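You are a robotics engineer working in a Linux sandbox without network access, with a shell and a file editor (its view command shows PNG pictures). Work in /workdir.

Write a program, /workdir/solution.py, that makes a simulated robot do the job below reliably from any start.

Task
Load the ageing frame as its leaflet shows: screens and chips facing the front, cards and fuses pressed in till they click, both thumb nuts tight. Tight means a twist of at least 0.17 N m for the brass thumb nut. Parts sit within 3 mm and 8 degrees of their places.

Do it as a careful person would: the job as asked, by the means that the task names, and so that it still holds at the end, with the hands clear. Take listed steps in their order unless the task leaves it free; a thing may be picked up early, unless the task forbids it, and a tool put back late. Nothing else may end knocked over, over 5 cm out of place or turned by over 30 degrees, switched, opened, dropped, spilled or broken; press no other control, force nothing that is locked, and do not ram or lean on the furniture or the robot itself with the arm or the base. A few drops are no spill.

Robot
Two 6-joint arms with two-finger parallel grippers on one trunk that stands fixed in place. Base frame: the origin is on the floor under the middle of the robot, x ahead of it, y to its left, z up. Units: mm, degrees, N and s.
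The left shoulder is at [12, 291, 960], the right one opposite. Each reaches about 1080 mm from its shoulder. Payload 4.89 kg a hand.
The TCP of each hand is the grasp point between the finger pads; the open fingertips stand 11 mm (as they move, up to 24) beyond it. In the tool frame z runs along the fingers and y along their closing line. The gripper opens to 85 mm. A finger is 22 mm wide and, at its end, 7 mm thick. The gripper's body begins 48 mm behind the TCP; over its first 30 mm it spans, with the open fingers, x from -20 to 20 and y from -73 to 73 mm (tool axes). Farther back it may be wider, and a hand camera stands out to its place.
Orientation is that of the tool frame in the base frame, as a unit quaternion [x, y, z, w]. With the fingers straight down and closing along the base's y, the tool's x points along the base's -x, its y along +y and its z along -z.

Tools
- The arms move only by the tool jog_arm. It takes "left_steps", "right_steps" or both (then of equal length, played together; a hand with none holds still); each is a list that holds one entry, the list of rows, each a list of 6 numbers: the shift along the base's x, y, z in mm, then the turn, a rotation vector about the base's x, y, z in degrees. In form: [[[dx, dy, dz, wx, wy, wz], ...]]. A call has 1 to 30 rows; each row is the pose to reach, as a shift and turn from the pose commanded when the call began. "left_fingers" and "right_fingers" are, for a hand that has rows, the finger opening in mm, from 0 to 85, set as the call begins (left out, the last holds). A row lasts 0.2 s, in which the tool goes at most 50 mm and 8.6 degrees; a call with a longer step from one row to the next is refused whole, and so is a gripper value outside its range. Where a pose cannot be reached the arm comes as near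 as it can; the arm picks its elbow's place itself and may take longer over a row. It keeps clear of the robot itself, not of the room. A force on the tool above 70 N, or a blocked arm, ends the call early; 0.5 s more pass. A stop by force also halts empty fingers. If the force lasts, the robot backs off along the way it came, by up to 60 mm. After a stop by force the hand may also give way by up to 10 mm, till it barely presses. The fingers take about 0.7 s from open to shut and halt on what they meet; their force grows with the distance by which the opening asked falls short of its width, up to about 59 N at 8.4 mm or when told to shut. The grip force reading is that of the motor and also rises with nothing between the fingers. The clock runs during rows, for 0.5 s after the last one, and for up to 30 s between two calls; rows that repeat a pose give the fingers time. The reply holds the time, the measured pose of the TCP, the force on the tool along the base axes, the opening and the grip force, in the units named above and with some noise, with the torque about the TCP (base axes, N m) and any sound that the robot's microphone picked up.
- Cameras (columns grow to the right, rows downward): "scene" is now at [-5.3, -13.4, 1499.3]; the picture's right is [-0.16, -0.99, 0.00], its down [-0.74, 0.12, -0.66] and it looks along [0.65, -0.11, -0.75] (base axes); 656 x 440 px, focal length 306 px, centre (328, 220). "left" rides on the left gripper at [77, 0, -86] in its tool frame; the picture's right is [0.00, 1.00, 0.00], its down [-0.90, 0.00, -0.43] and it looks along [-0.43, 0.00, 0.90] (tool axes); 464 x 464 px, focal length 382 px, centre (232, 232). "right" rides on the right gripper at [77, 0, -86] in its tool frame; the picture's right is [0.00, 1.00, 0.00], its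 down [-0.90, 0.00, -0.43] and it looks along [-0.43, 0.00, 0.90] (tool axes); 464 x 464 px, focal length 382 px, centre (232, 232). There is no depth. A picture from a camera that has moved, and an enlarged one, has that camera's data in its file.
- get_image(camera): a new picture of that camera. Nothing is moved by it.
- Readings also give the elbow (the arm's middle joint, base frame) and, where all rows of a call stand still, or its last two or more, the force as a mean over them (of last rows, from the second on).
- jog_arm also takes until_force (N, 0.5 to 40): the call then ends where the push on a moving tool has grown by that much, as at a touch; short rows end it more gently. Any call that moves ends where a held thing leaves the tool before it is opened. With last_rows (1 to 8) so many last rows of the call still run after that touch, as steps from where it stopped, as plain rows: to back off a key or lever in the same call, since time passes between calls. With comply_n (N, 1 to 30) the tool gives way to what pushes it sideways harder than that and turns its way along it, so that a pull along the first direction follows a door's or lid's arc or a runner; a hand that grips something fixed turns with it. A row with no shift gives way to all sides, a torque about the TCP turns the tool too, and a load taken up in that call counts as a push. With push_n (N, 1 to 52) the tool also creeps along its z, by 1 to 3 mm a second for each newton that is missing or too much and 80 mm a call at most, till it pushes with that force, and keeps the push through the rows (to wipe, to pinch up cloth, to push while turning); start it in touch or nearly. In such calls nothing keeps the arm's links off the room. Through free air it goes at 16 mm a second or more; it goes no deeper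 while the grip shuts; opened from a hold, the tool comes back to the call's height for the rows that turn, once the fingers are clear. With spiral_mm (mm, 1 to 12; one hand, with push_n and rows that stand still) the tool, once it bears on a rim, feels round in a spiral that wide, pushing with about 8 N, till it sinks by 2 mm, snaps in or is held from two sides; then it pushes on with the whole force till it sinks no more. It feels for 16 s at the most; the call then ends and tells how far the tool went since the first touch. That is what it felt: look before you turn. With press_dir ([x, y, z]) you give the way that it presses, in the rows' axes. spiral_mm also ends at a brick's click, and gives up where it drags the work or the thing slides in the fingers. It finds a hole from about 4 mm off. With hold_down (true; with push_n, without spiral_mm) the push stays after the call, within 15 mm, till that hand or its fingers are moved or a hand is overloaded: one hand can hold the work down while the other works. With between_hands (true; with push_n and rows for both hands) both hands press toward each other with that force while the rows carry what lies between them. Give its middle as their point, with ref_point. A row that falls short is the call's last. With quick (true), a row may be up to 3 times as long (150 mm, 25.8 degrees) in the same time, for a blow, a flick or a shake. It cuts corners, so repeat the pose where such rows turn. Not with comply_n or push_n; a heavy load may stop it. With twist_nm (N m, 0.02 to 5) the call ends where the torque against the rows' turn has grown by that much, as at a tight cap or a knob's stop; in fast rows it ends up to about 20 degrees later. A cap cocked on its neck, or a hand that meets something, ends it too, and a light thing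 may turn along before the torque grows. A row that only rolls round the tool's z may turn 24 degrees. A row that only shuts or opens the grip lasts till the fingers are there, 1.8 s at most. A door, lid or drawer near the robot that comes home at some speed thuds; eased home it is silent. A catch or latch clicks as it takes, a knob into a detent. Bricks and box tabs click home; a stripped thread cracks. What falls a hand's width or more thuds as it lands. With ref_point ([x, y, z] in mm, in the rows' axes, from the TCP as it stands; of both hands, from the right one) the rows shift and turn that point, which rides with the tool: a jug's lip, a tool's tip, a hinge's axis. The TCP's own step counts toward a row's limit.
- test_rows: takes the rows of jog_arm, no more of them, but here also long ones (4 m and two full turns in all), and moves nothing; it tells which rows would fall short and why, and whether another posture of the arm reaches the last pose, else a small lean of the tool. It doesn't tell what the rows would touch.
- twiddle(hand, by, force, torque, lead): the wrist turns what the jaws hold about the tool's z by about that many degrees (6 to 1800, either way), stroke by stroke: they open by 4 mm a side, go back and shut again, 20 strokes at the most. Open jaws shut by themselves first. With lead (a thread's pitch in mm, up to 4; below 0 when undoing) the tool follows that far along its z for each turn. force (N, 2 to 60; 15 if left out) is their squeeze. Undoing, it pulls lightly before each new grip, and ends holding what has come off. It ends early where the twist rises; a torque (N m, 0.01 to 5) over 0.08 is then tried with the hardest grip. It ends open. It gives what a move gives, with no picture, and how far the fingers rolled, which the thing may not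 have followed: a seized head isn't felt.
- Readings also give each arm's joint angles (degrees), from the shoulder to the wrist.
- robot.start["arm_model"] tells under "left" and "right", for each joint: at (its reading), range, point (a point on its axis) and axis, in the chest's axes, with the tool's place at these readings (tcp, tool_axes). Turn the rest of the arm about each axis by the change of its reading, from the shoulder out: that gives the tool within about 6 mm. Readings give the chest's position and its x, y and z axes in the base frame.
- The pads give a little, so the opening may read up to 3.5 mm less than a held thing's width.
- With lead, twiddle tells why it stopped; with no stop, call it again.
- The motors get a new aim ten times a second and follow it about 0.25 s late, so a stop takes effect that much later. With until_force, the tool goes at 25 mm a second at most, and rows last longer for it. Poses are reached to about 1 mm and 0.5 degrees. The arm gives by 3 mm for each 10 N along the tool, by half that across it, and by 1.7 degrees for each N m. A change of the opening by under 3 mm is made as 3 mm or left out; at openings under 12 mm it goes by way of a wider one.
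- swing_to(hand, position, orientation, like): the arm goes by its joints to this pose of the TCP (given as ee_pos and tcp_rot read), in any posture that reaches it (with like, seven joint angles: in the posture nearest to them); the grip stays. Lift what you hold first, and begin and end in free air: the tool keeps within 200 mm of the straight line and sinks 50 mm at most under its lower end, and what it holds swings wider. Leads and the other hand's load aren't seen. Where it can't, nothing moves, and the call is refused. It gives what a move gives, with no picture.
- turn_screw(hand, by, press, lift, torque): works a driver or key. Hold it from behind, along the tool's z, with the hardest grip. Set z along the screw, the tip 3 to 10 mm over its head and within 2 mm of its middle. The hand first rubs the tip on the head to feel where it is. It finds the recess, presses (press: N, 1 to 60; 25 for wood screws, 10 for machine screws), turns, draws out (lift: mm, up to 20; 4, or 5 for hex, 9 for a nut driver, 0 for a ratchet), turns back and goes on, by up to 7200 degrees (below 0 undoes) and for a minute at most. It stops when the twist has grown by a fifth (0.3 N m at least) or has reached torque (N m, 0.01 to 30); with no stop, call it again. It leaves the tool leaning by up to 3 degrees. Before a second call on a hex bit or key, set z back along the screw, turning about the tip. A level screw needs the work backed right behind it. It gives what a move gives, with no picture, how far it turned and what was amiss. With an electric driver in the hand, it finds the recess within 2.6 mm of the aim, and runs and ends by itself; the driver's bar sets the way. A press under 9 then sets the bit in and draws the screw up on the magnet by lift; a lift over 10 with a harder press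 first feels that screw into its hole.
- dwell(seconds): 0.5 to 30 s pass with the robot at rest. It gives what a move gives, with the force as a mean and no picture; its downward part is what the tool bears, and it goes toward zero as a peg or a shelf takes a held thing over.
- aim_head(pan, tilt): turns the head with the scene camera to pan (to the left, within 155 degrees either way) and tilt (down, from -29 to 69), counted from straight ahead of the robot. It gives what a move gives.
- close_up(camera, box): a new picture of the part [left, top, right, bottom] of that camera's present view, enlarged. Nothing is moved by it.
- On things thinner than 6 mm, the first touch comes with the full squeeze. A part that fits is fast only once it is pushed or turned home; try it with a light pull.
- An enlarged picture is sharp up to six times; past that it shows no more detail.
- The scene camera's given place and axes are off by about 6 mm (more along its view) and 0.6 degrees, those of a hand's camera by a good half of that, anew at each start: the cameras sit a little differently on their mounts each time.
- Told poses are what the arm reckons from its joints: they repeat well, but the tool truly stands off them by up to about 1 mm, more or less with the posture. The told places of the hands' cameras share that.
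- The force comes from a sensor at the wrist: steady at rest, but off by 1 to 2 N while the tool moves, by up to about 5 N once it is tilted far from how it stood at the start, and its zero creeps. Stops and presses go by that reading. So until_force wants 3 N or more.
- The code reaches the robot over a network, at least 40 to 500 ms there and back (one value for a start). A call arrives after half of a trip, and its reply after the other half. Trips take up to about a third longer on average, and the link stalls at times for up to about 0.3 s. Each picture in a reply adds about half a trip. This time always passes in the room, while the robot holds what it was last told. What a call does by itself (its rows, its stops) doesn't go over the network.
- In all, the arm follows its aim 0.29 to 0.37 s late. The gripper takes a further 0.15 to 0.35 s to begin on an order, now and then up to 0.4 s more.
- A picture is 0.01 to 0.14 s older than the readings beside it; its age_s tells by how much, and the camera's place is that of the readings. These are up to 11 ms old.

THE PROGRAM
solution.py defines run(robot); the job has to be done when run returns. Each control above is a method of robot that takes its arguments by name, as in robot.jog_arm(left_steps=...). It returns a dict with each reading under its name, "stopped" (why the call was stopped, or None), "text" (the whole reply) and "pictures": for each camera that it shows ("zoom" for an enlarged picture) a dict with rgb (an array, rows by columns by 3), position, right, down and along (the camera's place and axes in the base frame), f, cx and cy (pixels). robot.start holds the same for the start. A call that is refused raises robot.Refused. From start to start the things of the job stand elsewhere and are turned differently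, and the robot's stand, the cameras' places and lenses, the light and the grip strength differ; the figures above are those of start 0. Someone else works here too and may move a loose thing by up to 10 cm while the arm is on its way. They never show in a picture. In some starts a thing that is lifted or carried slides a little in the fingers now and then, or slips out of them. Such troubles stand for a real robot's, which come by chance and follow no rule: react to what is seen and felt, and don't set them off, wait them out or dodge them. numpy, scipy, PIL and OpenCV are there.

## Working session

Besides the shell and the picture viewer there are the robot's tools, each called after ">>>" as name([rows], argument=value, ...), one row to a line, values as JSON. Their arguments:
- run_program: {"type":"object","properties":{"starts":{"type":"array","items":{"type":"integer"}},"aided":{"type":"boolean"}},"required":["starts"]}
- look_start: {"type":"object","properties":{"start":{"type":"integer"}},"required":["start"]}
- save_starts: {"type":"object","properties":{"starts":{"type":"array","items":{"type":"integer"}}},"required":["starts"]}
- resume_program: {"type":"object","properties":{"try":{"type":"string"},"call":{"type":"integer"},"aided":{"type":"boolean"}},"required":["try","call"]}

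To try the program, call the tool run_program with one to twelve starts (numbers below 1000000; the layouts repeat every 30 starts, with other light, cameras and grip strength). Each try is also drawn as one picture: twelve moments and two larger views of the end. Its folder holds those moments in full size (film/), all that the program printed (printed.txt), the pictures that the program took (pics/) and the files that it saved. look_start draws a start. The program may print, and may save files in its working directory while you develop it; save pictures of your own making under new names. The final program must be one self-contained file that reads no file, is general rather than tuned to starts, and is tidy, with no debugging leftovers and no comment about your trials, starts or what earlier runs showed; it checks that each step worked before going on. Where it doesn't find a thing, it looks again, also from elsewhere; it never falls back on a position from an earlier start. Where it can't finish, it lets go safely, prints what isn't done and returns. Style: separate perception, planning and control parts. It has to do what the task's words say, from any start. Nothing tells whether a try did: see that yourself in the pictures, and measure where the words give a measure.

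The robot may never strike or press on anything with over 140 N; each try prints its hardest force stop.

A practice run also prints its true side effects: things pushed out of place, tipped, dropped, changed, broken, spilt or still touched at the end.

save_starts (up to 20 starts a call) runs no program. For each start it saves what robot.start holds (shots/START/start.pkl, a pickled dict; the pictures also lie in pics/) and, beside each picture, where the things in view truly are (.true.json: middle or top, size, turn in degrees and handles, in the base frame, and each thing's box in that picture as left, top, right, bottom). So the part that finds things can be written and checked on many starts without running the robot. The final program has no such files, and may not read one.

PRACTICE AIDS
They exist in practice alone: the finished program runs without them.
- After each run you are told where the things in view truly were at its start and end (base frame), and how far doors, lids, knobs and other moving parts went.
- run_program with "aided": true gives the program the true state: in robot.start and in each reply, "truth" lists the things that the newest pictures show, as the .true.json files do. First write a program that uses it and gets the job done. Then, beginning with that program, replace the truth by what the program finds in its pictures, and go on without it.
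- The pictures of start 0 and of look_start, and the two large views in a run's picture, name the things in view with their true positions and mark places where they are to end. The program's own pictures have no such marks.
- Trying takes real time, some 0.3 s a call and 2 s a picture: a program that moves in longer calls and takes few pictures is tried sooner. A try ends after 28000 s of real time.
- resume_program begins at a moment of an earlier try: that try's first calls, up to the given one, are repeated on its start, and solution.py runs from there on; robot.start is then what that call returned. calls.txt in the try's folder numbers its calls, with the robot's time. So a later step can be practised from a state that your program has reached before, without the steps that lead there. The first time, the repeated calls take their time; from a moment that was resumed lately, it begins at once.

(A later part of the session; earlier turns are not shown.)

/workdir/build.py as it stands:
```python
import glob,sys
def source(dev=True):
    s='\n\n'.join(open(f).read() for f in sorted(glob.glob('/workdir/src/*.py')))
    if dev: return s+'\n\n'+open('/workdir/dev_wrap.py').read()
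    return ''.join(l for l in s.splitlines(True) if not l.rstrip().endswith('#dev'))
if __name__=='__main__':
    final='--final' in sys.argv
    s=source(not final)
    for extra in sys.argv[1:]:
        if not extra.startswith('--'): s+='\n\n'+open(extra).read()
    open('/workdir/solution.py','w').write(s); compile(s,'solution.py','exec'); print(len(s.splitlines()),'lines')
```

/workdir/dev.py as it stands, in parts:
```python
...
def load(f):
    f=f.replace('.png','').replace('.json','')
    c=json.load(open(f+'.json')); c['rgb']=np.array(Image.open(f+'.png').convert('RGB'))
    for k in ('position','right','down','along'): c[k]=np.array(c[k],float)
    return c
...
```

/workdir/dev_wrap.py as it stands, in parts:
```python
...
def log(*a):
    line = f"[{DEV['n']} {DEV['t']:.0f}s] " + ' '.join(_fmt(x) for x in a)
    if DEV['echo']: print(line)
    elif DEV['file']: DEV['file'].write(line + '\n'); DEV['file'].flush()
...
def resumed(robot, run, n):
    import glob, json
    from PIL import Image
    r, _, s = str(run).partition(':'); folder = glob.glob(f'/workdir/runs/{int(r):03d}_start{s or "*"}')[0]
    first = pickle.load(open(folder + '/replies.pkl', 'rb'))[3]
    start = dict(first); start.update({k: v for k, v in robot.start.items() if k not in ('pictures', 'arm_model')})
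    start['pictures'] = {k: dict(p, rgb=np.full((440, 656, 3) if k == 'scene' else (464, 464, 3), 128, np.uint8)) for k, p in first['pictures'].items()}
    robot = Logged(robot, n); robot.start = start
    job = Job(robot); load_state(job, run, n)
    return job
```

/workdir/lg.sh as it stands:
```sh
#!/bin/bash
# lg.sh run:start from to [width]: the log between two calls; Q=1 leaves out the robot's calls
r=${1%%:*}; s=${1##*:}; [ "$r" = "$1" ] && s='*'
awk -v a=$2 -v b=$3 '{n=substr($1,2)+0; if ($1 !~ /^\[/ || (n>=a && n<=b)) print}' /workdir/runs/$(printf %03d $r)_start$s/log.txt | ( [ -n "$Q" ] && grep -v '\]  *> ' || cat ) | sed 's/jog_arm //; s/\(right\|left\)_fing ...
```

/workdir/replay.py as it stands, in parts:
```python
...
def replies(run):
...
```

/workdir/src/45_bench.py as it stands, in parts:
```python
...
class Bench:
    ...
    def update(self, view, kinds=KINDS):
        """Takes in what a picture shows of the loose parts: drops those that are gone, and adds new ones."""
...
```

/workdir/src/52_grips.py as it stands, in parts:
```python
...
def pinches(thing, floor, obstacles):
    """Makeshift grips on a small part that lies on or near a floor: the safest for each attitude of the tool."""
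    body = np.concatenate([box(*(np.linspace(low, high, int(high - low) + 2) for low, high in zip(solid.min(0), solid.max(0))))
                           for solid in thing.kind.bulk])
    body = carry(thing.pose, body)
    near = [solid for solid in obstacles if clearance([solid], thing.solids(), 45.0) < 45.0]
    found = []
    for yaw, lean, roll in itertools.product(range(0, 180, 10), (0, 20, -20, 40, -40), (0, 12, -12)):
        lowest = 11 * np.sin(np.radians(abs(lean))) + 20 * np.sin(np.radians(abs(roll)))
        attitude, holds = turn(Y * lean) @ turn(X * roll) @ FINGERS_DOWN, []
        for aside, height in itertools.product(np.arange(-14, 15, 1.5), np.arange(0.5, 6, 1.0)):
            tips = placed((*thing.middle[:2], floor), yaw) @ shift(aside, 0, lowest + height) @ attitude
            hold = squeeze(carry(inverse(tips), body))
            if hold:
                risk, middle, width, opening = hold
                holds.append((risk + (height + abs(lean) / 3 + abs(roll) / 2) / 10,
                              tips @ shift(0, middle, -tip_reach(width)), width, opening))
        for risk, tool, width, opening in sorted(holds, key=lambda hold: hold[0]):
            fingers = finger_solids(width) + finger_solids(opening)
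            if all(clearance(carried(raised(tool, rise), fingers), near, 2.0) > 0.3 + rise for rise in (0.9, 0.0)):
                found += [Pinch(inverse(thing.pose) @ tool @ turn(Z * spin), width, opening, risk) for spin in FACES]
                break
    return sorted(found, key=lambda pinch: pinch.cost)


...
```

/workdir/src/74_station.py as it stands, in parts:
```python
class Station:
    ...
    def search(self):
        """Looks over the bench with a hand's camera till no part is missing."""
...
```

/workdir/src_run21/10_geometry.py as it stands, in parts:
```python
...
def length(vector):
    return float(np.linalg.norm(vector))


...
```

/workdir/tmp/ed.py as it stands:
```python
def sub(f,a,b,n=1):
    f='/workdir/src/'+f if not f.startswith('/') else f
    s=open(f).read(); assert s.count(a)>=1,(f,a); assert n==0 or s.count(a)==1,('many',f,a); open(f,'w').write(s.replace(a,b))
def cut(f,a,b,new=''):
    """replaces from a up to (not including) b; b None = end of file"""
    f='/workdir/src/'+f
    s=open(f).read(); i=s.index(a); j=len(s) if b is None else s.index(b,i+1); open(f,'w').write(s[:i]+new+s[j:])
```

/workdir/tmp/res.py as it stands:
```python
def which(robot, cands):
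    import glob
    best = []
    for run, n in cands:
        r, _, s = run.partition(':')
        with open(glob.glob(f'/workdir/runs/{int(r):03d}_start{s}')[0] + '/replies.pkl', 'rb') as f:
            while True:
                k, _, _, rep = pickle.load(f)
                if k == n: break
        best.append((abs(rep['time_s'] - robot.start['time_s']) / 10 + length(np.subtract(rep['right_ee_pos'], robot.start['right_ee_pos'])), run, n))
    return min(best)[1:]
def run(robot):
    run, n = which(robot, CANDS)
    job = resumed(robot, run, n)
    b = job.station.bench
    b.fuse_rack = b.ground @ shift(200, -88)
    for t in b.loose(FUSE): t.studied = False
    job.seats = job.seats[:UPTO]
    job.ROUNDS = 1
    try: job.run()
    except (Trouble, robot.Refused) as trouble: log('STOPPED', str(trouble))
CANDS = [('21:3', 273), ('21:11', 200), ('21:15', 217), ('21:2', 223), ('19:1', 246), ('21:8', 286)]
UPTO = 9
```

>>> resume_program(try="021_start11", call=200, aided=true)

```text
start 11: the program crashed; ended at 472 s after 0 calls; force stops 0; side effects: none; picture: runs/022_start11/film.png
truly, at the start (base frame, mm): brown module cradle middle [523.0, -51.0, 766.0], turned -40.0 degrees; burn-in display middle [423.0, -191.0, 774.0], turned -45.0 degrees; brown module cradle middle [560.0, -26.0, 766.0], turned -47.0 degrees; burn-in display middle [447.0, -167.0, 774.0], turned -45.0 degrees; brown module cradle middle [601.0, -6.0, 766.0], turned -42.0 degrees; burn-in display middle [471.0, -143.0, 774.0], turned -45.0 degrees; brown module cradle middle [611.0, 68.0, 766.0], turned -25.0 degrees; burn-in display middle [495.0, -119.0, 774.0], turned -45.0 degrees; red clamp bar middle [785.0, -148.0, 744.0], turned 124.0 degrees;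 purple blade fuse middle [708.0, -508.0, 746.0], turned -152.0 degrees; green driver card middle [848.0, -394.0, 766.0], turned -45.0 degrees; purple blade fuse middle [752.0, -472.0, 755.0], turned -45.0 degrees; green driver card middle [872.0, -370.0, 766.0], turned -45.0 degrees; purple blade fuse middle [752.0, -443.0, 745.0], turned 115.0 degrees; green driver card middle [920.0, -322.0, 766.0], turned -45.0 degrees; purple blade fuse middle [800.0, -424.0, 755.0], turned -45.0 degrees
truly, at the end (base frame, mm): brown module cradle middle [523.0, -51.0, 766.0], turned -40.0 degrees; burn-in display middle [423.0, -191.0, 774.0], turned -45.0 degrees; brown module cradle middle [560.0, -26.0, 766.0], turned -47.0 degrees; burn-in display middle [447.0, -167.0, 774.0], turned -45.0 degrees; brown module cradle middle [601.0, -6.0, 766.0], turned -42.0 degrees; burn-in display middle [471.0, -143.0, 774.0], turned -45.0 degrees; brown module cradle middle [611.0, 68.0, 766.0], turned -25.0 degrees; burn-in display middle [495.0, -119.0, 774.0], turned -45.0 degrees; red clamp bar middle [785.0, -148.0, 744.0], turned 124.0 degrees; purple blade fuse middle [708.0, -508.0, 746.0], turned -152.0 degrees; green driver card middle [769.0, -251.0, 790.0], turned -45.0 degrees; green driver card middle [706.0, -189.0, 790.0], turned -45.0 degrees; purple blade fuse middle [752.0, -443.0, 745.0], turned 115.0 degrees; green driver card middle [800.0, -282.0, 790.0], turned -45.0 degrees; green driver card middle [738.0, -220.0, 790.0], turned -45.0 degrees; blue pattern card middle [667.0, -149.0, 790.0], turned -45.0 degrees
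Traceback (most recent call last):
  File "solution.py", line 2227, in run
    run, n = which(robot, CANDS)
             ~~~~~^^^^^^^^^^^^^^
  File "solution.py", line 2224, in which
    best.append((abs(rep['time_s'] - robot.start['time_s']) / 10 + length(np.subtract(rep['right_ee_pos'], robot.start['right_ee_pos'])), run, n))
                     ~~~^^^^^^^^^^
KeyError: 'time_s'
```

```bash
cd /workdir && python3 - <<'E'
exec(open('/workdir/tmp/ed.py').read())
sub('52_grips.py','(0, 20, -20, 40, -40), (0, 12, -12)','(0, 25, -25, 42, -42), (0, 12, -12)')
sub('/workdir/dev_wrap.py','''    start = dict(first); start.update(''','''    start = dict(first)
    with open(folder + '/replies.pkl', 'rb') as f:
        while True:
            k, _, _, rep = pickle.load(f); start.update(rep)
            if k >= n: break
    start.update(''')
sub('/workdir/tmp/res.py','''        best.append((abs(rep['time_s'] - robot.start['time_s']) / 10 + length(np.subtract(rep['right_ee_pos'], robot.start['right_ee_pos'])), run, n))''','''        key = lambda r: np.array(r['right_ee_pos'] if 'right_ee_pos' in r else list(r['pictures'].values())[0]['position'])
        best.append((length(key(rep) - key(robot.start)), run, n))''')
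E
python3 build.py tmp/res.py;  python3 tmp/p2.py 21:15 217 1 45
```

```text
2243 lines
195 -87 271 0 6.6 None
184 -56 31 20 6.4 ((19.52, 24.76, 6.51), 28)
200 -88 90 0 6.6 None
{'pinch': 1, 'NONE': 2}
```

>>> resume_program(try="021_start11", call=200, aided=true)

```text
start 11: the program ran to its end; ended at 2124 s after 952 calls; force stops 0; side effects: none; picture: runs/023_start11/film.png
truly, at the start (base frame, mm): brown module cradle middle [523.0, -51.0, 766.0], turned -40.0 degrees; burn-in display middle [423.0, -191.0, 774.0], turned -45.0 degrees; brown module cradle middle [560.0, -26.0, 766.0], turned -47.0 degrees; burn-in display middle [447.0, -167.0, 774.0], turned -45.0 degrees; brown module cradle middle [601.0, -6.0, 766.0], turned -42.0 degrees; burn-in display middle [471.0, -143.0, 774.0], turned -45.0 degrees; brown module cradle middle [611.0, 68.0, 766.0], turned -25.0 degrees; burn-in display middle [495.0, -119.0, 774.0], turned -45.0 degrees; red clamp bar middle [785.0, -148.0, 744.0], turned 124.0 degrees; purple blade fuse middle [708.0, -508.0, 746.0], turned -152.0 degrees; green driver card middle [848.0, -394.0, 766.0], turned -45.0 degrees; purple blade fuse middle [752.0, -472.0, 755.0], turned -45.0 degrees; green driver card middle [872.0, -370.0, 766.0], turned -45.0 degrees; purple blade fuse middle [752.0, -443.0, 745.0], turned 115.0 degrees; green driver card middle [920.0, -322.0, 766.0], turned -45.0 degrees; purple blade fuse middle [800.0, -424.0, 755.0], turned -45.0 degrees
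truly, at the end (base frame, mm): brown module cradle middle [523.0, -51.0, 766.0], turned -40.0 degrees; burn-in display middle [423.0, -191.0, 774.0], turned -45.0 degrees; brown module cradle middle [560.0, -26.0, 766.0], turned -47.0 degrees; burn-in display middle [447.0, -167.0, 774.0], turned -45.0 degrees; brown module cradle middle [601.0, -6.0, 766.0], turned -42.0 degrees; burn-in display middle [471.0, -143.0, 774.0], turned -45.0 degrees; brown module cradle middle [611.0, 68.0, 766.0], turned -25.0 degrees; burn-in display middle [495.0, -119.0, 774.0], turned -45.0 degrees; red clamp bar middle [785.0, -148.0, 744.0], turned 124.0 degrees; purple blade fuse middle [708.0, -508.0, 746.0], turned -152.0 degrees; green driver card middle [769.0, -251.0, 790.0], turned -45.0 degrees; purple blade fuse middle [678.0, -217.0, 779.0], turned -45.0 degrees; green driver card middle [706.0, -189.0, 790.0], turned -45.0 degrees; purple blade fuse middle [752.0, -443.0, 745.0], turned 115.0 degrees; green driver card middle [800.0, -282.0, 790.0], turned -45.0 degrees; purple blade fuse middle [709.0, -248.0, 779.0], turned -45.0 degrees
```

```bash
cd /workdir && Q=1 ./lg.sh 23:11 200 2000 190 | grep 'MOVE\|MISHAP\|take\|STOP\|inspect\|found\|gone' | head -50; cat runs/023_start11/printed.txt | head
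```

```text
[225 480s] inspect fuse 0 [ 212.33 -137.11 -20.96 89.61 36.8 9.92] moved [ 7.21 24.8 3.03 41.18 -33.02 172.09] 0 116
[229 480s] found fuse [ 177.01 -180.44 -25.4 ] 113.31 89.53 score 0.94 0.95
[229 480s] gone thumb nut [ 157.51 -154.81 -19. ] 1 0
[234 489s] gone clamp bar [ 11.84 137.23 -24.01] 1 0
[234 489s] found clamp bar [-13.7 26.36 4. ] 124.43 0.01 score 0.74 0.50
[234 489s] gone thumb nut [ 37.65 -143.3 -19. ] 1 0
[234 489s] gone cradle [-216.95 157.78 -20.88] 1 0
[234 489s] gone cradle [-276.45 266.58 -20.87] 1 0
[234 489s] found cradle [-249.15 -72.54 -16.73] -39.67 0.02 score 0.71 0.98
[234 489s] found cradle [-241.13 -29.33 -16.71] -47.30 0.02 score 0.69 1
[234 489s] gone display [-265.2 -38.2 30. ] 1 0
[234 489s] gone display [-264.99 -72.2 30. ] 1 0
[234 489s] gone display [-264.73 -106.23 30. ] 1 0
[234 489s] gone display [-265.33 -140.27 30. ] 1 0.28
[234 489s] found display [-254.66 -138.87 30. ] -44.77 0.44 score 0.89 0.90
[234 489s] found display [-254.37 -172.67 30. ] -45.03 1.05 score 0.88 0.83
[234 489s] found display [-254.37 -240.16 30. ] -45.06 0.16 score 0.84 0.73
[234 489s] found display [-254.63 -206.35 30. ] -45.11 0.49 score 0.86 0.74
[234 489s] gone fuse [ 177.01 -180.44 -25.4 ] 1 0
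[234 489s] found fuse [ 199.03 -180.81 -25.4 ] 123.23 90.07 score 0.87 0.64
[234 489s] found fuse [-11.57 -73.45 2.6 ] 159.47 89.98 score 0.58 0.33
[234 489s] found fuse [ 33.67 -73.28 2.6 ] 158.86 89.97 score 0.56 0.42
[239 498s] gone fuse [ 199.03 -180.81 -25.4 ] 1 0
[239 498s] found fuse [ 175.45 -179.08 -25.4 ] 113.66 90.25 score 0.92 0.97
[239 498s] found thumb nut [ 63.31 -238.15 -19. ] 0.17 0 score 0.95 0.91
[254 521s] found fuse [-22.32 -97.43 -25.4 ] -45.15 90 score 0.71 0
[254 521s] found fuse [ 25.96 -97.61 -25.4 ] -57.15 90 score 0.65 0
[284 566s] found fuse [ -5.21 -105.8 -25.4 ] -45.33 89.96 score 0.71 0.85
[284 566s] found fuse [ -56.01 -105.35 -25.4 ] -45.21 89.95 score 0.69 0.92
[296 600s] inspect fuse 0 [ 174.04 -192.12 -25.4 18.52 116.16 116.47] moved [ 1.67 -2.98 0. -0.92 -0.8 1.9 ] 1 128
[298 606s] inspect fuse 1 [ 175.81 -192.08 -27.84 15.39 120.22 110.26] moved [ 1.28 -1.23 -2.44 -5.96 1.77 0.25] 0.88 160
[300 620s] inspect fuse 0 [ -5.25 -118.8 -25.4 0.2 127.19 127.19] moved [-18.49 -18.28 0. 0. -0. 180. ] 0 163
[304 620s] gone fuse [ -56.01 -105.35 -25.4 ] 1 0
[309 629s] gone thumb nut [ 63.31 -238.15 -19. ] 1 0.17
[309 629s] gone fuse [ 180.08 -179.83 -28.79] 0.56 0
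[309 629s] found fuse [ 199.13 -180.93 -25.4 ] 122.97 90.02 score 0.87 0.64
[309 629s] found fuse [-11.63 -73.5 2.6 ] 159.55 89.97 score 0.58 0.33
[309 629s] found fuse [ 33.58 -73.34 2.6 ] 158.70 89.95 score 0.57 0.31
[314 637s] gone fuse [ 199.13 -180.93 -25.4 ] 1 0
[314 637s] found fuse [ 175.42 -178.94 -25.4 ] 113.49 90.35 score 0.92 0.94
[314 637s] found thumb nut [ 63.36 -237.99 -19. ] 0.37 0 score 0.95 0.89
[329 659s] found fuse [-22.18 -97.58 -25.4 ] -45.15 90 score 0.72 0
[329 659s] found fuse [ 27.02 -97.45 -25.4 ] -69.15 90 score 0.64 0
[349 689s] gone fuse [ 175.42 -178.94 -25.4 ] 0.72 0.31
[359 704s] found fuse [ -3.05 -105.14 -25.4 ] -45.15 90 score 0.68 0
[359 704s] found fuse [ -55.9 -105.01 -25.4 ] -45.41 89.95 score 0.68 0.92
[371 732s] inspect fuse 0 [ -55.96 -118.01 -25.4 0.29 127.15 127.15] moved [-18.51 -18.25 0. -0. -0. 180. ] 0 163
[380 740s] gone thumb nut [ 63.36 -237.99 -19. ] 1 0.17
[380 740s] found fuse [ 198.93 -180.87 -25.4 ] 123.60 90.06 score 0.86 0.57
[380 740s] found fuse [-11.87 -73.62 2.6 ] 159.30 89.98 score 0.58 0.36
```

```bash
cd /workdir && python3 - <<'E'
exec(open('/workdir/tmp/ed.py').read())
sub('/workdir/tmp/res.py','''            while True:
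                k, _, _, rep = pickle.load(f)
''','''            acc = {}
            while True:
                k, _, _, rep = pickle.load(f); acc.update(rep)
''')
sub('/workdir/tmp/res.py','''        key = lambda r: np.array(r['right_ee_pos'] if 'right_ee_pos' in r else list(r['pictures'].values())[0]['position'])
        best.append((length(key(rep) - key(robot.start)), run, n))
''','''        key = lambda r: np.array(r['right_ee_pos'] if 'right_ee_pos' in robot.start else list(r['pictures'].values())[0]['position'])
        best.append((length(key(acc) - key(robot.start)), run, n))
    assert min(best)[0] < 2, (best, list(robot.start))
''')
E
python3 build.py tmp/res.py; head -3 runs/023_start11/log.txt | cut -c1-200
```

```text
2245 lines
[224 480s]   > jog_arm r 17 {right_fingers:85.00} [ 797.7 -440.   839.1] F [-0.1 -0.3  0.3] M [ 0.03 -0.01  0.01] w 85.20 g 0.00 
[225 480s] facing fuse 0.48 0.00 0.00
[225 480s] inspect fuse 0 [ 212.33 -137.11  -20.96   89.61   36.8     9.92] moved [  7.21  24.8    3.03  41.18 -33.02 172.09] 0.00 116.00
```

>>> resume_program(try="021_start11", call=200, aided=true)

```text
start 11: the program ran to its end; ended at 1066 s after 212 calls; force stops 0; side effects: none; picture: runs/024_start11/film.png
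truly, at the start (base frame, mm): brown module cradle middle [523.0, -51.0, 766.0], turned -40.0 degrees; burn-in display middle [423.0, -191.0, 774.0], turned -45.0 degrees; brown module cradle middle [560.0, -26.0, 766.0], turned -47.0 degrees; burn-in display middle [447.0, -167.0, 774.0], turned -45.0 degrees; brown module cradle middle [601.0, -6.0, 766.0], turned -42.0 degrees; burn-in display middle [471.0, -143.0, 774.0], turned -45.0 degrees; brown module cradle middle [611.0, 68.0, 766.0], turned -25.0 degrees; burn-in display middle [495.0, -119.0, 774.0], turned -45.0 degrees; red clamp bar middle [785.0, -148.0, 744.0], turned 124.0 degrees; purple blade fuse middle [708.0, -508.0, 746.0], turned -152.0 degrees; green driver card middle [848.0, -394.0, 766.0], turned -45.0 degrees; purple blade fuse middle [752.0, -472.0, 755.0], turned -45.0 degrees; green driver card middle [872.0, -370.0, 766.0], turned -45.0 degrees; purple blade fuse middle [752.0, -443.0, 745.0], turned 115.0 degrees; green driver card middle [920.0, -322.0, 766.0], turned -45.0 degrees; purple blade fuse middle [800.0, -424.0, 755.0], turned -45.0 degrees
truly, at the end (base frame, mm): brown module cradle middle [523.0, -51.0, 766.0], turned -40.0 degrees; burn-in display middle [423.0, -191.0, 774.0], turned -45.0 degrees; brown module cradle middle [560.0, -26.0, 766.0], turned -47.0 degrees; burn-in display middle [447.0, -167.0, 774.0], turned -45.0 degrees; brown module cradle middle [601.0, -6.0, 766.0], turned -42.0 degrees; burn-in display middle [471.0, -143.0, 774.0], turned -45.0 degrees; brown module cradle middle [611.0, 68.0, 766.0], turned -25.0 degrees; burn-in display middle [495.0, -119.0, 774.0], turned -45.0 degrees; red clamp bar middle [785.0, -148.0, 744.0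], turned 124.0 degrees; purple blade fuse middle [741.0, -280.0, 779.0], turned 135.0 degrees; green driver card middle [769.0, -251.0, 790.0], turned -45.0 degrees; purple blade fuse middle [678.0, -217.0, 779.0], turned -45.0 degrees; green driver card middle [706.0, -189.0, 790.0], turned -45.0 degrees; purple blade fuse middle [772.0, -311.0, 779.0], turned 135.0 degrees; green driver card middle [800.0, -282.0, 790.0], turned -45.0 degrees; purple blade fuse middle [709.0, -248.0, 779.0], turned -45.0 degrees
fuse 3: the grip doesn't suit
fuse 3: the grip doesn't suit
fuse 3: the fingers didn't get hold of it
```

```bash
cd /workdir && Q=1 ./lg.sh 24:11 200 2000 170 | grep 'MOVE\|MISHAP\|take \|STOP\|inspect\|found\|gone\|in hand\|contact' | head -70
```

```text
[202 483s] inspect fuse 0 [177.24 -93.57 -22.81 20.4 114.46 122.41] moved [ 0.07 0.03 -0.03 0.48 0.07 -0.61] 1 125
[204 489s] inspect fuse 1 [177.33 -93.61 -22.83 19.51 114.17 123.84] moved [ 0.04 -0.1 -0.02 0.5 -0.64 0.98] 0.96 266
[204 489s] MOVE fuse 3 (rest, [ 56.25 -57.41 5.35 19.51 114.17 123.84]) right (pinch, 20.46, 27.10, 4.82) 5.09 from [177.33 -93.61 -22.83 19.51 114.17 123.84]
[206 509s] inspect fuse 2 [177.42 -93.6 -23.35 16.4 112.71 123.58] moved [ 0.07 -0.05 -0.52 -1.63 -1.98 0.26] 0.99 394
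[206 509s] MISHAP fuse 3 the grip doesn't suit
[206 509s] MOVE fuse 3 (rest, [ 56.35 -57.42 4.78 16.4 112.71 123.58]) right (pinch, 20.40, 25.57, 5.30) 5.57 from [177.42 -93.6 -23.35 16.4 112.71 123.58]
[208 527s] inspect fuse 3 [177.78 -93.55 -24.3 14.1 108.45 128.86] moved [ 0.3 -0.22 -0.95 2.27 -3.95 1.78] 0.99 380
[208 527s] MISHAP fuse 3 the grip doesn't suit
[208 527s] MOVE fuse 3 (rest, [ 56.77 -57.4 3.87 14.1 108.45 128.86]) right (pinch, 20.17, 25.20, 5.43) 5.70 from [177.78 -93.55 -24.3 14.1 108.45 128.86]
[210 544s] inspect fuse 4 [177.26 -93.56 -23.76 15.81 107. 131.96] moved [-0.38 0.36 0.55 2.74 -0.51 0.54] 1 377
[216 559s] take -0.96 2.40 [-5.62 -2.67 2.97] [ 0.6 -0.32 0.62]
[219 566s] MISHAP fuse 3 the fingers didn't get hold of it
[221 574s] inspect fuse 0 [183.61 -68.9 -18.51 101.35 -10.74 -12.14] moved [ 21.92 12.96 5.24 -27.46 -24.83 176.15] 0 126
[225 574s] found fuse [178.58 -94.06 -25.4 ] 85 89.87 score 0.94 0.98
[227 589s] inspect fuse 0 [ 203.92 -164.13 -22.9 73.13 -74.86 -93.96] moved [ 0.17 0.06 -0.11 0.2 0.05 -0.32] 1 155
[229 594s] inspect fuse 1 [ 204.03 -164.16 -22.9 74.86 -75.5 -93.65] moved [ 0.06 -0.1 0. -0.78 -1.38 -0.02] 1 282
[229 594s] MOVE fuse 3 (rest, [ 72.4 -48.91 5.86 74.86 -75.5 -93.65]) right (pinch, 20.39, 27.39, 3.79) 3.83 from [ 204.03 -164.16 -22.9 74.86 -75.5 -93.65]
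[231 613s] inspect fuse 2 [ 203.89 -164.25 -22.73 74.72 -75.63 -93.7 ] moved [-0.17 0.03 0.17 -0.02 0.08 -0.13] 1 411
[236 626s] take -0.98 20 [-0.08 -0.44 -0.48] [0.11 0. 0. ]
[240 632s] in hand [ 0.02 -0. 0.03 -0.08 0.02 0.03 0.1 0. 0. 0. ] 1 59 truth (([-0.6 1. -0.5], 85, 91, (780, 793)))
[245 647s] contact [ 72.43 -48.95 5.4 74.94 -75.7 -93.9 ]
[249 664s] inspect fuse 0 [ 71.82 -48.29 2.54 62.16 -80.14 -80.94] moved [ 0.03 0.89 -0.06 0.33 -0.81 2.46] 1 155
[251 670s] inspect fuse 1 [ 71.87 -48.48 2.58 61.15 -82.49 -79.18] moved [-0.1 -0.18 -0.02 -1.88 0.12 -0.62] 1 278
[251 670s] MOVE fuse 3 (rest, [200. -37. -23.3 0. 0. 180. ]) right ((0, -1.80, 14.50), -90, -35, 3) 15.86 from [ 71.88 -48.48 2.6 61.02 -80.81 -80.81]
[253 683s] inspect fuse 2 [ 71.87 -48.48 2.45 60.05 -81.13 -79.76] moved [ 0. 0.01 -0.15 -0.62 1.12 0.19] 1 452
[260 700s] take -0.80 18.80 [0.98 0.55 0.35] [-0.25 -0.21 -0.08]
[264 709s] in hand [ 0.46 0. 0.46 -0.04 0.27 0. -0. 0. -0.01 -0.02] 0.97 32 truth (([-0.6 0.7 0.9], 0, 0, (759, 778)))
[269 722s] contact [200.42 -36.82 -23.26 -0.27 -0.19 179.91]
[271 722s] in hand [-0.02 0. -0.06 -0.03 -0.05 0. 0. -0.01 -0.06 -0.07] 0.96 32 truth (([-0.3 0.6 1.1], 0, 0, (746, 765)))
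[273 730s] MOVE fuse 3 seat right ((0, 0, 14), 180, 0, 4) 0.23 from [200.42 -36.83 -23.19 -0.23 -0.27 179.92]
[275 735s] inspect fuse 0 [ 200.03 -37.07 -23.2 0.23 0.26 -179.95] moved [-0.45 0.11 -0.01 -0. 0. 0.13] 1 143
[280 746s] take -0.22 5.20 [ 0.23 0.26 -0.12] [-0.02 -0.09 -0.13]
[284 752s] in hand [-0.05 -0. -0.04 -0.01 -0.01 0. 0. -0.01 0. -0. ] 1 19 truth (([-0.9 0.2 0.9], 1, 0, (785, 804)))
[289 764s] contact [ 57.02 23.32 7.14 0.65 0.21 -179.72]
[295 775s] in hand [ 0.02 0. 0.01 -0.01 -0. 0. -0. 0. -0. 0. ] 1 19 truth (([-1. -0.1 1. ], 0, 0, (783, 802)))
[299 786s] contact [ 56. 23.53 7.13 -0.31 0.21 -179.83]
[309 811s] inspect fuse 0 [ 168.8 -102.27 -25.48 44.77 96.89 97.13] moved [ 0.23 -0.03 -0.08 -0.8 -0.43 -0.32] 1 118
[311 816s] inspect fuse 1 [ 167.73 -102.11 -25.08 35.93 90.38 96.54] moved [-0.65 0.86 0.32 -8.17 -6.57 -0.98] 1 260
[311 816s] MOVE fuse 4 (rest, [ 50. -53.14 3.41 35.93 90.38 96.54]) right (pinch, 25.29, 30.29, 5.07) 5.49 from [ 167.73 -102.11 -25.08 35.93 90.38 96.54]
[313 832s] inspect fuse 2 [ 167.62 -102.04 -25.2 35.13 89.7 95.72] moved [-0.03 0.14 -0.12 -1.08 -0.37 -0.61] 1 355
[318 846s] take 0.03 24.40 [0.3 0.05 0.52] [ 0.13 -0.05 -0.07]
[322 851s] in hand [-0.09 -0.01 -0.06 0.07 -0.04 0.04 0.37 -0.01 -0.08 0.11] 0.81 72 truth (([-0.5 0.8 0.8], 80, 82, (780, 790)))
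[327 865s] contact [ 49.68 -52.49 2.57 35.36 90.52 96.53]
[331 876s] inspect fuse 0 [ 49.34 -53.14 2.55 47.16 96.31 96.73] moved [-0.6 -0.34 -0.05 0.48 -0.07 -0.62] 1 117
[333 882s] inspect fuse 1 [ 49.5 -53.05 2.04 46.13 96.26 95.37] moved [ 0.17 -0.05 -0.56 -0.95 0.17 -0.48] 1 233
[333 882s] MOVE fuse 4 (rest, [200. -37. -23.3 0. 0. 180. ]) right ((0, -1.80, 14.50), -90, -40, 3) 15.78 from [ 49.5 -53.05 2.6 47.03 96.07 96.07]
[335 892s] inspect fuse 2 [ 49.4 -53.41 2.77 47.07 96.29 96.36] moved [-0.32 -0.19 0.17 0.23 0.04 0.29] 1 371
[342 909s] take -0.57 18.80 [0.42 0.39 0.07] [-0.16 0.21 0.05]
[347 920s] in hand [ 0.04 -0. -0.04 -0.05 -0.03 0. 0. -0. -0.1 -0.08] 0.97 34 truth (([-0.9 0.3 1.2], 0, 0, (760, 779)))
[350 931s] contact [200.26 -36.59 -23.29 0.04 0.09 179.91]
[352 931s] in hand [-0.02 -0. -0.08 -0.06 -0.08 0.01 0. -0.01 -0.09 -0.08] 0.96 34 truth (([-0.5 0.8 1.1], 0, 0, (745, 765)))
[354 938s] MOVE fuse 4 seat right ((0, 0, 14), 180, 0, 4) 0.20 from [200.24 -36.61 -23.2 0.11 -0.03 179.94]
[356 944s] inspect fuse 0 [200.16 -37.26 -23.2 0.11 -0.03 179.71] moved [-0.51 -0.4 -0. -0. 0. -0.23] 1 143
[363 959s] take 0.48 5.20 [ 0.53 -0.41 0.48] [ 0. -0.18 -0.05]
[367 965s] in hand [ 0.02 -0. 0.01 0. -0.01 -0. 0. 0. 0.01 -0.02] 1 21 truth (([-0.7 -0. 1.6], 0, 0, (784, 803)))
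[371 975s] contact [ 100.38 23.42 7.1 -0.06 -0.54 -179.82]
[377 986s] in hand [ 0.08 -0. 0.05 0. 0.01 -0. -0. 0.01 0.01 -0.02] 1 20 truth (([-0.9 0.1 1.1], 1, 0, (782, 802)))
[382 999s] contact [ 100.45 23.22 7.15 -0.4 -0.68 -179.97]
[388 1010s] in hand [ 0.1 -0. 0.07 0. 0.01 -0. -0. 0.01 0.02 -0.04] 1 20 truth (([-1. 0.2 0.6], 1, 0, (783, 802)))
[393 1023s] contact [ 101.09 23.4 7.17 0.24 -0.41 -179.97]
[399 1033s] in hand [-0.06 0. -0.04 0. -0.02 -0. 0. -0.01 0.01 -0.02] 1 20 truth (([-0.7 0.1 0.8], 0, 0, (783, 802)))
[402 1042s] contact [ 99.35 23.37 7.32 -0.01 0.25 -179.97]
```

```bash
cd /workdir && ./lg.sh 24:11 211 219 220; ./lg.sh 24:11 362 412 170 | grep -v 'as taken\|slid\|> r 30\|facing' | cut -c1-150 | head -64
```

```text
[211 549s] > r 6 {f:25.20} [ 734.3 -441.5 797.3] F [0.2 0.3 0.6] M [-0.05 0.04 0.02] w 24.80 g 0 
[212 550s] > r 3 {} [ 733.5 -441.8 798.2] F [0.6 0.1 0.3] M [-0.03 0.09 0.01] w 24.80 g 0.20 
[212 550s] settle [ 0.54 0.63 -0.75 0.17 -0.28 -0.09]
[213 552s] > r 3 {} [ 734. -440.9 797.2] F [1. 0.2 0.5] M [-0.03 0.15 0.02] w 24.80 g 0 
[213 552s] settle [ 0.04 -0.27 0.25 0.01 0.19 -0.17]
[214 554s] > r 6 {until_force:4} [ 738.8 -437.7 774.8] F [ 0.4 -0.1 0.8] M [0.01 0.03 0.03] w 24.80 g 0.10 
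[215 557s] > r 9 {until_force:4} [ 739.9 -435.7 767.4] F [0. 0.3 3.2] M [-0.02 0.03 0.01] w 24.80 g 0.10 
[216 559s] > r 1 {f:0} [ 737.4 -431.1 772.1] F [-12.3 13.5 15.5] M [ 0.29 -0.01 0.19] w 2.40 g 49.70 
[216 559s] take -0.96 2.40 [-5.62 -2.67 2.97] [ 0.6 -0.32 0.62]
[217 561s] > r 4 {push_n:2, } [ 739.3 -432.7 775. ] F [-4.6 8.1 3.9] M [0.15 0.08 0.08] w 0.80 g 49.30 
[218 563s] > r 1 {f:25.20} [ 739.2 -432.8 774.8] F [0.5 0.2 0. ] M [-0.04 0.05 -0.01] w 24.80 g 0.10 
[219 566s] > r 6 {} [ 735.5 -439.7 797.9] F [ 0.5 0. -0.1] M [-0.01 0.04 -0.01] w 24.80 g 0.10 
[219 566s] MISHAP fuse 3 the fingers didn't get hold of it
[362 957s] > r 6 {until_force:4} [ 799.4 -423.7 778.4] F [ 0. 0. -0.1] M [-0.02 0.03 0. ] w 12.40 g 0.10 
[363 959s] > r 1 {f:0} [ 799.4 -423.6 778.4] F [ 0.3 -0.2 0.1] M [0. 0.07 0. ] w 5.20 g 54.60 
[363 959s] take 0.48 5.20 [ 0.53 -0.41 0.48] [ 0. -0.18 -0.05]
[364 962s] > r 5 {} [ 799.3 -423.5 792.2] F [ 0. -0.2 -0.7] M [ 0.02 0.02 -0.03] w 5.20 g 53.80 
[365 965s] > r 10 {} [ 770.8 -310.9 816.8] F [0. 0.1 0.5] M [-0.02 -0.02 -0.01] w 5.20 g 54.10 
[367 965s] in hand [ 0.02 -0. 0.01 0. -0.01 -0. 0. 0. 0.01 -0.02] 1 21 truth (([-0.7 -0. 1.6], 0, 0, (784, 803)))
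[367 965s] frame as seen [-0.01 0.25 -0. ] 0.96 49
[368 970s] > r 3 {} [ 770.9 -310.4 816.8] F [0.3 0. 0.2] M [-0.04 0.04 -0.01] w 5.20 g 54.10 
[368 970s] settle [ 0.33 0.13 -0.2 -0.31 -0.05 0.08]
[369 972s] > r 3 {} [ 771. -310.4 816.3] F [ 0.4 0. -0.1] M [-0.02 0.04 -0.01] w 5.20 g 54.10 
[369 972s] settle [ 0.23 0.13 0.3 0.22 -0.27 -0.18]
[369 972s] above [ 100.09 22.99 14.7 -0.06 -0.54 -179.82]
[370 973s] > r 2 {until_force:4} [ 771.5 -310.2 810.8] F [ 0.1 -0.2 0. ] M [ 0.02 0.04 -0.01] w 5.20 g 54 
[371 975s] > r 12 {until_force:4} [ 771.5 -310.3 808.7] F [ 0.3 -0.2 0.9] M [-0.03 0.01 -0.03] w 5.20 g 54 stopped in row 6 (right hand): touch
[371 975s] contact [ 100.38 23.42 7.1 -0.06 -0.54 -179.82]
[372 978s] > r 23 {until_force:12} [ 771.5 -310.5 807.8] F [ 0.3 -0.1 1.3] M [ 0. 0.02 -0.04] w 5.20 g 54 stopped in row 11 (right hand): touch
[372 978s] push 12 [ 100.52 23.28 6.2 -0.06 -0.54 -179.82]
[373 982s] > r 15 {until_force:26} [ 771.9 -310.6 806.7] F [-0.9 0.1 3. ] M [-0.05 0.04 -0.05] w 5.20 g 53.20 stopped in row 10 (right hand): touch
[373 982s] push 26 [ 100.9 23.43 5.1 0.01 -0.71 -179.82]
[374 984s] > r 12 {until_force:40} [ 771.9 -310.4 806.7] F [-0.3 -0.2 2.7] M [-0.03 0. -0.03] w 5.20 g 54.20 stopped in row 10 (right hand): touch
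[374 984s] push 40 [ 100.88 23.62 5.09 0.34 -0.57 -179.87]
[374 984s] eased [ 100.88 23.62 5.09 0.34 -0.57 -179.87]
[375 986s] > r 4 {} [ 771.9 -310.6 815.3] F [ 0. -0.2 0. ] M [ 0.03 0.01 -0.04] w 5.20 g 54.40 
[377 986s] in hand [ 0.08 -0. 0.05 0. 0.01 -0. -0. 0.01 0.01 -0.02] 1 20 truth (([-0.9 0.1 1.1], 1, 0, (782, 802)))
[377 986s] frame as seen [-0.03 0.05 -0. ] 0.98 50
[378 992s] > r 3 {} [ 770.8 -310.1 816.8] F [0.3 0. 0.1] M [ 0. 0.05 -0.02] w 5.20 g 54.20 
[378 992s] settle [ 0.33 -0.36 -0.14 -0.17 0. 0.08]
[379 994s] > r 3 {} [ 770.5 -310.2 816.9] F [ 0.3 -0.2 0.1] M [0.02 0.04 0. ] w 5.20 g 54.10 
[379 994s] settle [ 0.63 -0.26 -0.24 0.07 0.28 0.23]
[380 995s] > r 3 {} [ 771.6 -310.5 816.7] F [0.3 0. 0.2] M [-0.02 0.02 -0.02] w 5.20 g 54.10 
[380 995s] settle [-0.47 0.04 -0.04 0.13 -0.49 -0.03]
[380 995s] above [ 100.38 23.3 15.05 -0.4 -0.68 -179.97]
[381 997s] > r 2 {until_force:4} [ 771.4 -310.3 811. ] F [0.2 0.3 0.2] M [-0.06 0.03 0.01] w 5.20 g 54.50 
[382 999s] > r 12 {until_force:4} [ 771.6 -310.6 808.8] F [0.5 0. 1.1] M [-0.04 0.02 0.02] w 5.20 g 54.40 stopped in row 6 (right hand): touch
[382 999s] contact [ 100.45 23.22 7.15 -0.4 -0.68 -179.97]
[383 1002s] > r 23 {until_force:12} [ 771.8 -310.5 807.6] F [ 0.4 -0.2 0.7] M [-0.01 0.01 0.01] w 5.20 g 54 stopped in row 12 (right hand): touch
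[383 1002s] push 12 [ 100.52 23.44 5.95 -0.4 -0.68 -179.97]
[384 1005s] > r 14 {until_force:26} [ 771.9 -310.8 806.6] F [-0.5 0.2 3. ] M [-0.08 -0.03 0.02] w 5.20 g 54.30 stopped in row 10 (right hand): touch
[384 1005s] push 26 [ 100.95 23.28 4.94 -0. -0.71 -179.97]
[385 1008s] > r 12 {until_force:40} [ 771.7 -310.6 806.6] F [-0.9 0.2 1.9] M [-0.04 0.02 0.01] w 5.20 g 54.20 stopped in row 10 (right hand): touch
[385 1008s] push 40 [ 100.9 23.45 4.94 0.59 -0.27 -179.97]
[385 1008s] eased [ 100.9 23.45 4.94 0.59 -0.27 -179.97]
[386 1010s] > r 4 {} [ 772. -310.5 815.9] F [ 0.3 -0.4 -0.6] M [ 0.02 0.03 -0.03] w 5.20 g 54.60 
[388 1010s] in hand [ 0.1 -0. 0.07 0. 0.01 -0. -0. 0.01 0.02 -0.04] 1 20 truth (([-1. 0.2 0.6], 1, 0, (783, 802)))
[388 1010s] frame as seen [-0.02 0.14 -0. ] 1 51
[389 1015s] > r 3 {} [ 771.5 -311.5 816.7] F [ 0.3 -0.1 0. ] M [-0.01 0.05 -0.02] w 5.20 g 54.20 
[389 1015s] settle [ 0.4 0.39 0.03 -0.32 -0.07 -0.03]
[390 1017s] > r 3 {} [ 771.4 -311. 816.7] F [ 0. -0.2 -0.2] M [ 0.02 -0.02 -0.01] w 5.20 g 54.10 
[390 1017s] settle [ 0.5 -0.11 0.03 -0.08 0.2 -0.03]
[391 1019s] > r 3 {} [ 772.3 -310.6 816.6] F [0.1 0.2 0. ] M [-0.06 0.02 -0.01] w 5.20 g 54 
[391 1019s] settle [-0.4 -0.51 0.13 0.3 -0.08 -0.03]
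[391 1019s] above [ 101.09 23.82 14.87 0.24 -0.41 -179.97]
[392 1020s] > r 2 {until_force:4} [ 771.9 -310.8 811.2] F [ 0.1 -0.2 0.5] M [0.01 0.01 0.01] w 5.20 g 54 
[393 1023s] > r 13 {until_force:4} [ 772. -310.9 808.9] F [ 0.5 -0.2 0.1] M [-0.01 0.04 0. ] w 5.20 g 54.60 stopped in row 7 (right hand): touch
[393 1023s] contact [ 101.09 23.4 7.17 0.24 -0.41 -179.97]
[394 1026s] > r 23 {until_force:12} [ 772.2 -311. 807.7] F [0.5 0. 1. ] M [-0.04 0.05 0. ] w 5.20 g 54.10 stopped in row 11 (right hand): touch
[394 1026s] push 12 [ 101.31 23.47 5.97 0.24 -0.41 -179.97]
[395 1029s] > r 14 {until_force:26} [ 772.3 -311.1 807.2] F [-0.4 -0.5 3.3] M [0. 0.06 0.01] w 5.20 g 54.50 stopped in row 10 (right hand): touch
[395 1029s] push 26 [ 101.45 23.47 5.47 0.24 -0.41 -179.97]
[396 1031s] > r 12 {until_force:40} [ 772.3 -311. 807.2] F [-0.9 -0.2 4. ] M [-0.03 0.04 0.01] w 5.20 g 54.50 stopped in row 10 (right hand): touch
[396 1031s] push 40 [ 101.38 23.54 5.47 0.24 -0.41 -179.97]
[396 1031s] eased [ 101.38 23.54 5.47 0.24 -0.41 -179.97]
[397 1033s] > r 4 {} [ 772.1 -310.9 815.8] F [ 0.2 0.2 -0.6] M [-0.05 0.01 -0.01] w 5.20 g 54 
[399 1033s] in hand [-0.06 0. -0.04 0. -0.02 -0. 0. -0.01 0.01 -0.02] 1 20 truth (([-0.7 0.1 0.8], 0, 0, (783, 802)))
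```

```bash
cd /workdir && cat > tmp/s1.py <<'E'
import glob,re,sys
for d in sorted(sum((glob.glob('runs/'+a) for a in sys.argv[1:]),[])):
    out=[];cur=None
    for l in open(d+'/log.txt'):
        m=re.search(r'MOVE (fuse \d|pattern card|driver card \d) seat',l)
        if m: cur=[m[1][0]+m[1][-1]]; out.append(cur)
        elif 'MOVE' in l: cur=None
        elif cur is not None:
            m=re.search(r'\] push (\d+) \[\s*(\S+)\s+(\S+)\s+(\S+)',l)
            if m: cur.append(f"{m[1]}")
            if '] contact' in l and len(cur)>1: cur.append('/')
            if 'snap' in l: cur.append('S')
            if 'pressed home' in l: cur.append('PH')
    print(d[5:],' '.join(c[0]+':'+','.join(x for x in c[1:] if x!='12') for c in out))
E
python3 tmp/s1.py '021_*' '024_*'; ./lg.sh 24:11 402 406 200 | grep -v settle; grep -h 'Traceback\|force stop' runs/021_*/printed.txt | head -3
```

```text
021_start11 pd:S d1:S d2:S,26 d3:S d4:S f1:26,S,40 f2:26,S,40
021_start12 pd:S,26 d1:S d2:S d3:S,26 d4:S f1:26,S,40 f2:26,S,40 f3:S,26 f4:26,S,40
021_start14 pd:S,26 d1:S d2:S,26 d3:S d4:S f1:26,40,S,PH f2:26,40,/,26,40,/,26,40,/,26,S,40 f3:26,40,/,26,40,S,PH f4:26,S,40
021_start15 pd:S d1:S d2:S d3:S d4:S f1:26,S,40 f2:S,26 f3:S,26
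021_start16 pd:S,26 d1:S d2:S d3:S d4:S f1:26,40,/,26,40,S,PH f2:26,S,40 f3:26,40,/,26,40,/,26,40,/,26,S,40 f4:26,S,40
021_start17 pd:S d1:S d2:S d3:S d4:S f1:S,26 f2:26,S,40 f3:26,S,40 f4:26,S,40
021_start2 pd:S pd:S d1:S d2:S d3:S d4:S f1: f1: f1: f1: f1: f1: f1: f1: f1:
021_start3 pd:S d1:S d2:S,26 d3:S d4:S f1:26,S,40 f2:S,26 f3:S,26
021_start5 pd:S,26 d1:S d2:S d3:S d4:S,26 f1:S,26 f2:26,40,/,26,40,/,26,40,/,26,S,40 f3:26,40,/,26,S,40 f4:26,40,/,26,40,/,26,40,/,S,26
021_start6 pd:S,26 d1:S d2:S d3:S d4:S f1:S,26 f2:26,S,40 f3:26,40,/,26,S,40 f4:S,26
021_start7 pd:S,26 d1:S d2:S,26 d3:S,26 d4:S,26 f1:S,26 f2:26,S,40 f3:26,S,40 f4:26,40,/,26,40,/,26,40,/,26,S,40
021_start8 pd:S d1:S,26 d2:S d3:S d4:S f1:26,S,40 f2: f2:26,40,/,26,40,/,26,40,/,26,S,40 f3:26,S,40
024_start11 f3:26,40,/,26,S,40 f4:26,40,/,26,40,/,26,40,/,26,S,40
[402 1042s] > r 13 {until_force:4} [ 770.6 -309.9 809. ] F [-0.1 0. 1. ] M [-0.03 -0.01 0.02] w 5.20 g 54.60 stopped in row 7 (right hand): touch
[402 1042s] contact [ 99.35 23.37 7.32 -0.01 0.25 -179.97]
[403 1046s] > r 23 {until_force:12} [ 770.7 -310.1 807.9] F [-0.2 -0.4 1.3] M [ 0.03 -0.04 0.01] w 5.20 g 54.30 stopped in row 11 (right hand): touch
[403 1046s] push 12 [ 99.57 23.3 6.22 -0.01 0.25 -179.97]
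[404 1049s] > r 15 {until_force:26} [ 771.1 -310.5 805.3] F [-0.4 -0.1 2.8] M [-0.07 0. 0. ] w 5.20 g 54.10 stopped in row 11 (right hand): touch
[404 1049s] push 26 [ 100.19 23.32 3.62 0.16 0.32 -179.97]
[405 1052s] > r 11 {until_force:40} [ 771.4 -310.7 801.8] F [-0.7 0.3 3.7] M [-0.16 -0.1 0. ] w 5.20 g 54.40 heard: snap | stopped in row 10 (right hand): touch
[405 1052s] push 40 [ 100.64 23.36 0.11 0.39 0.22 -179.97]
[405 1052s] eased [ 100.64 23.36 0.11 0.39 0.22 -179.97]
[406 1054s] > r 1 {f:13} [ 770.6 -309.7 801. ] F [ 0.3 -0.3 -0.1] M [ 0.02 0.02 -0.01] w 12.80 g 0.10 
```

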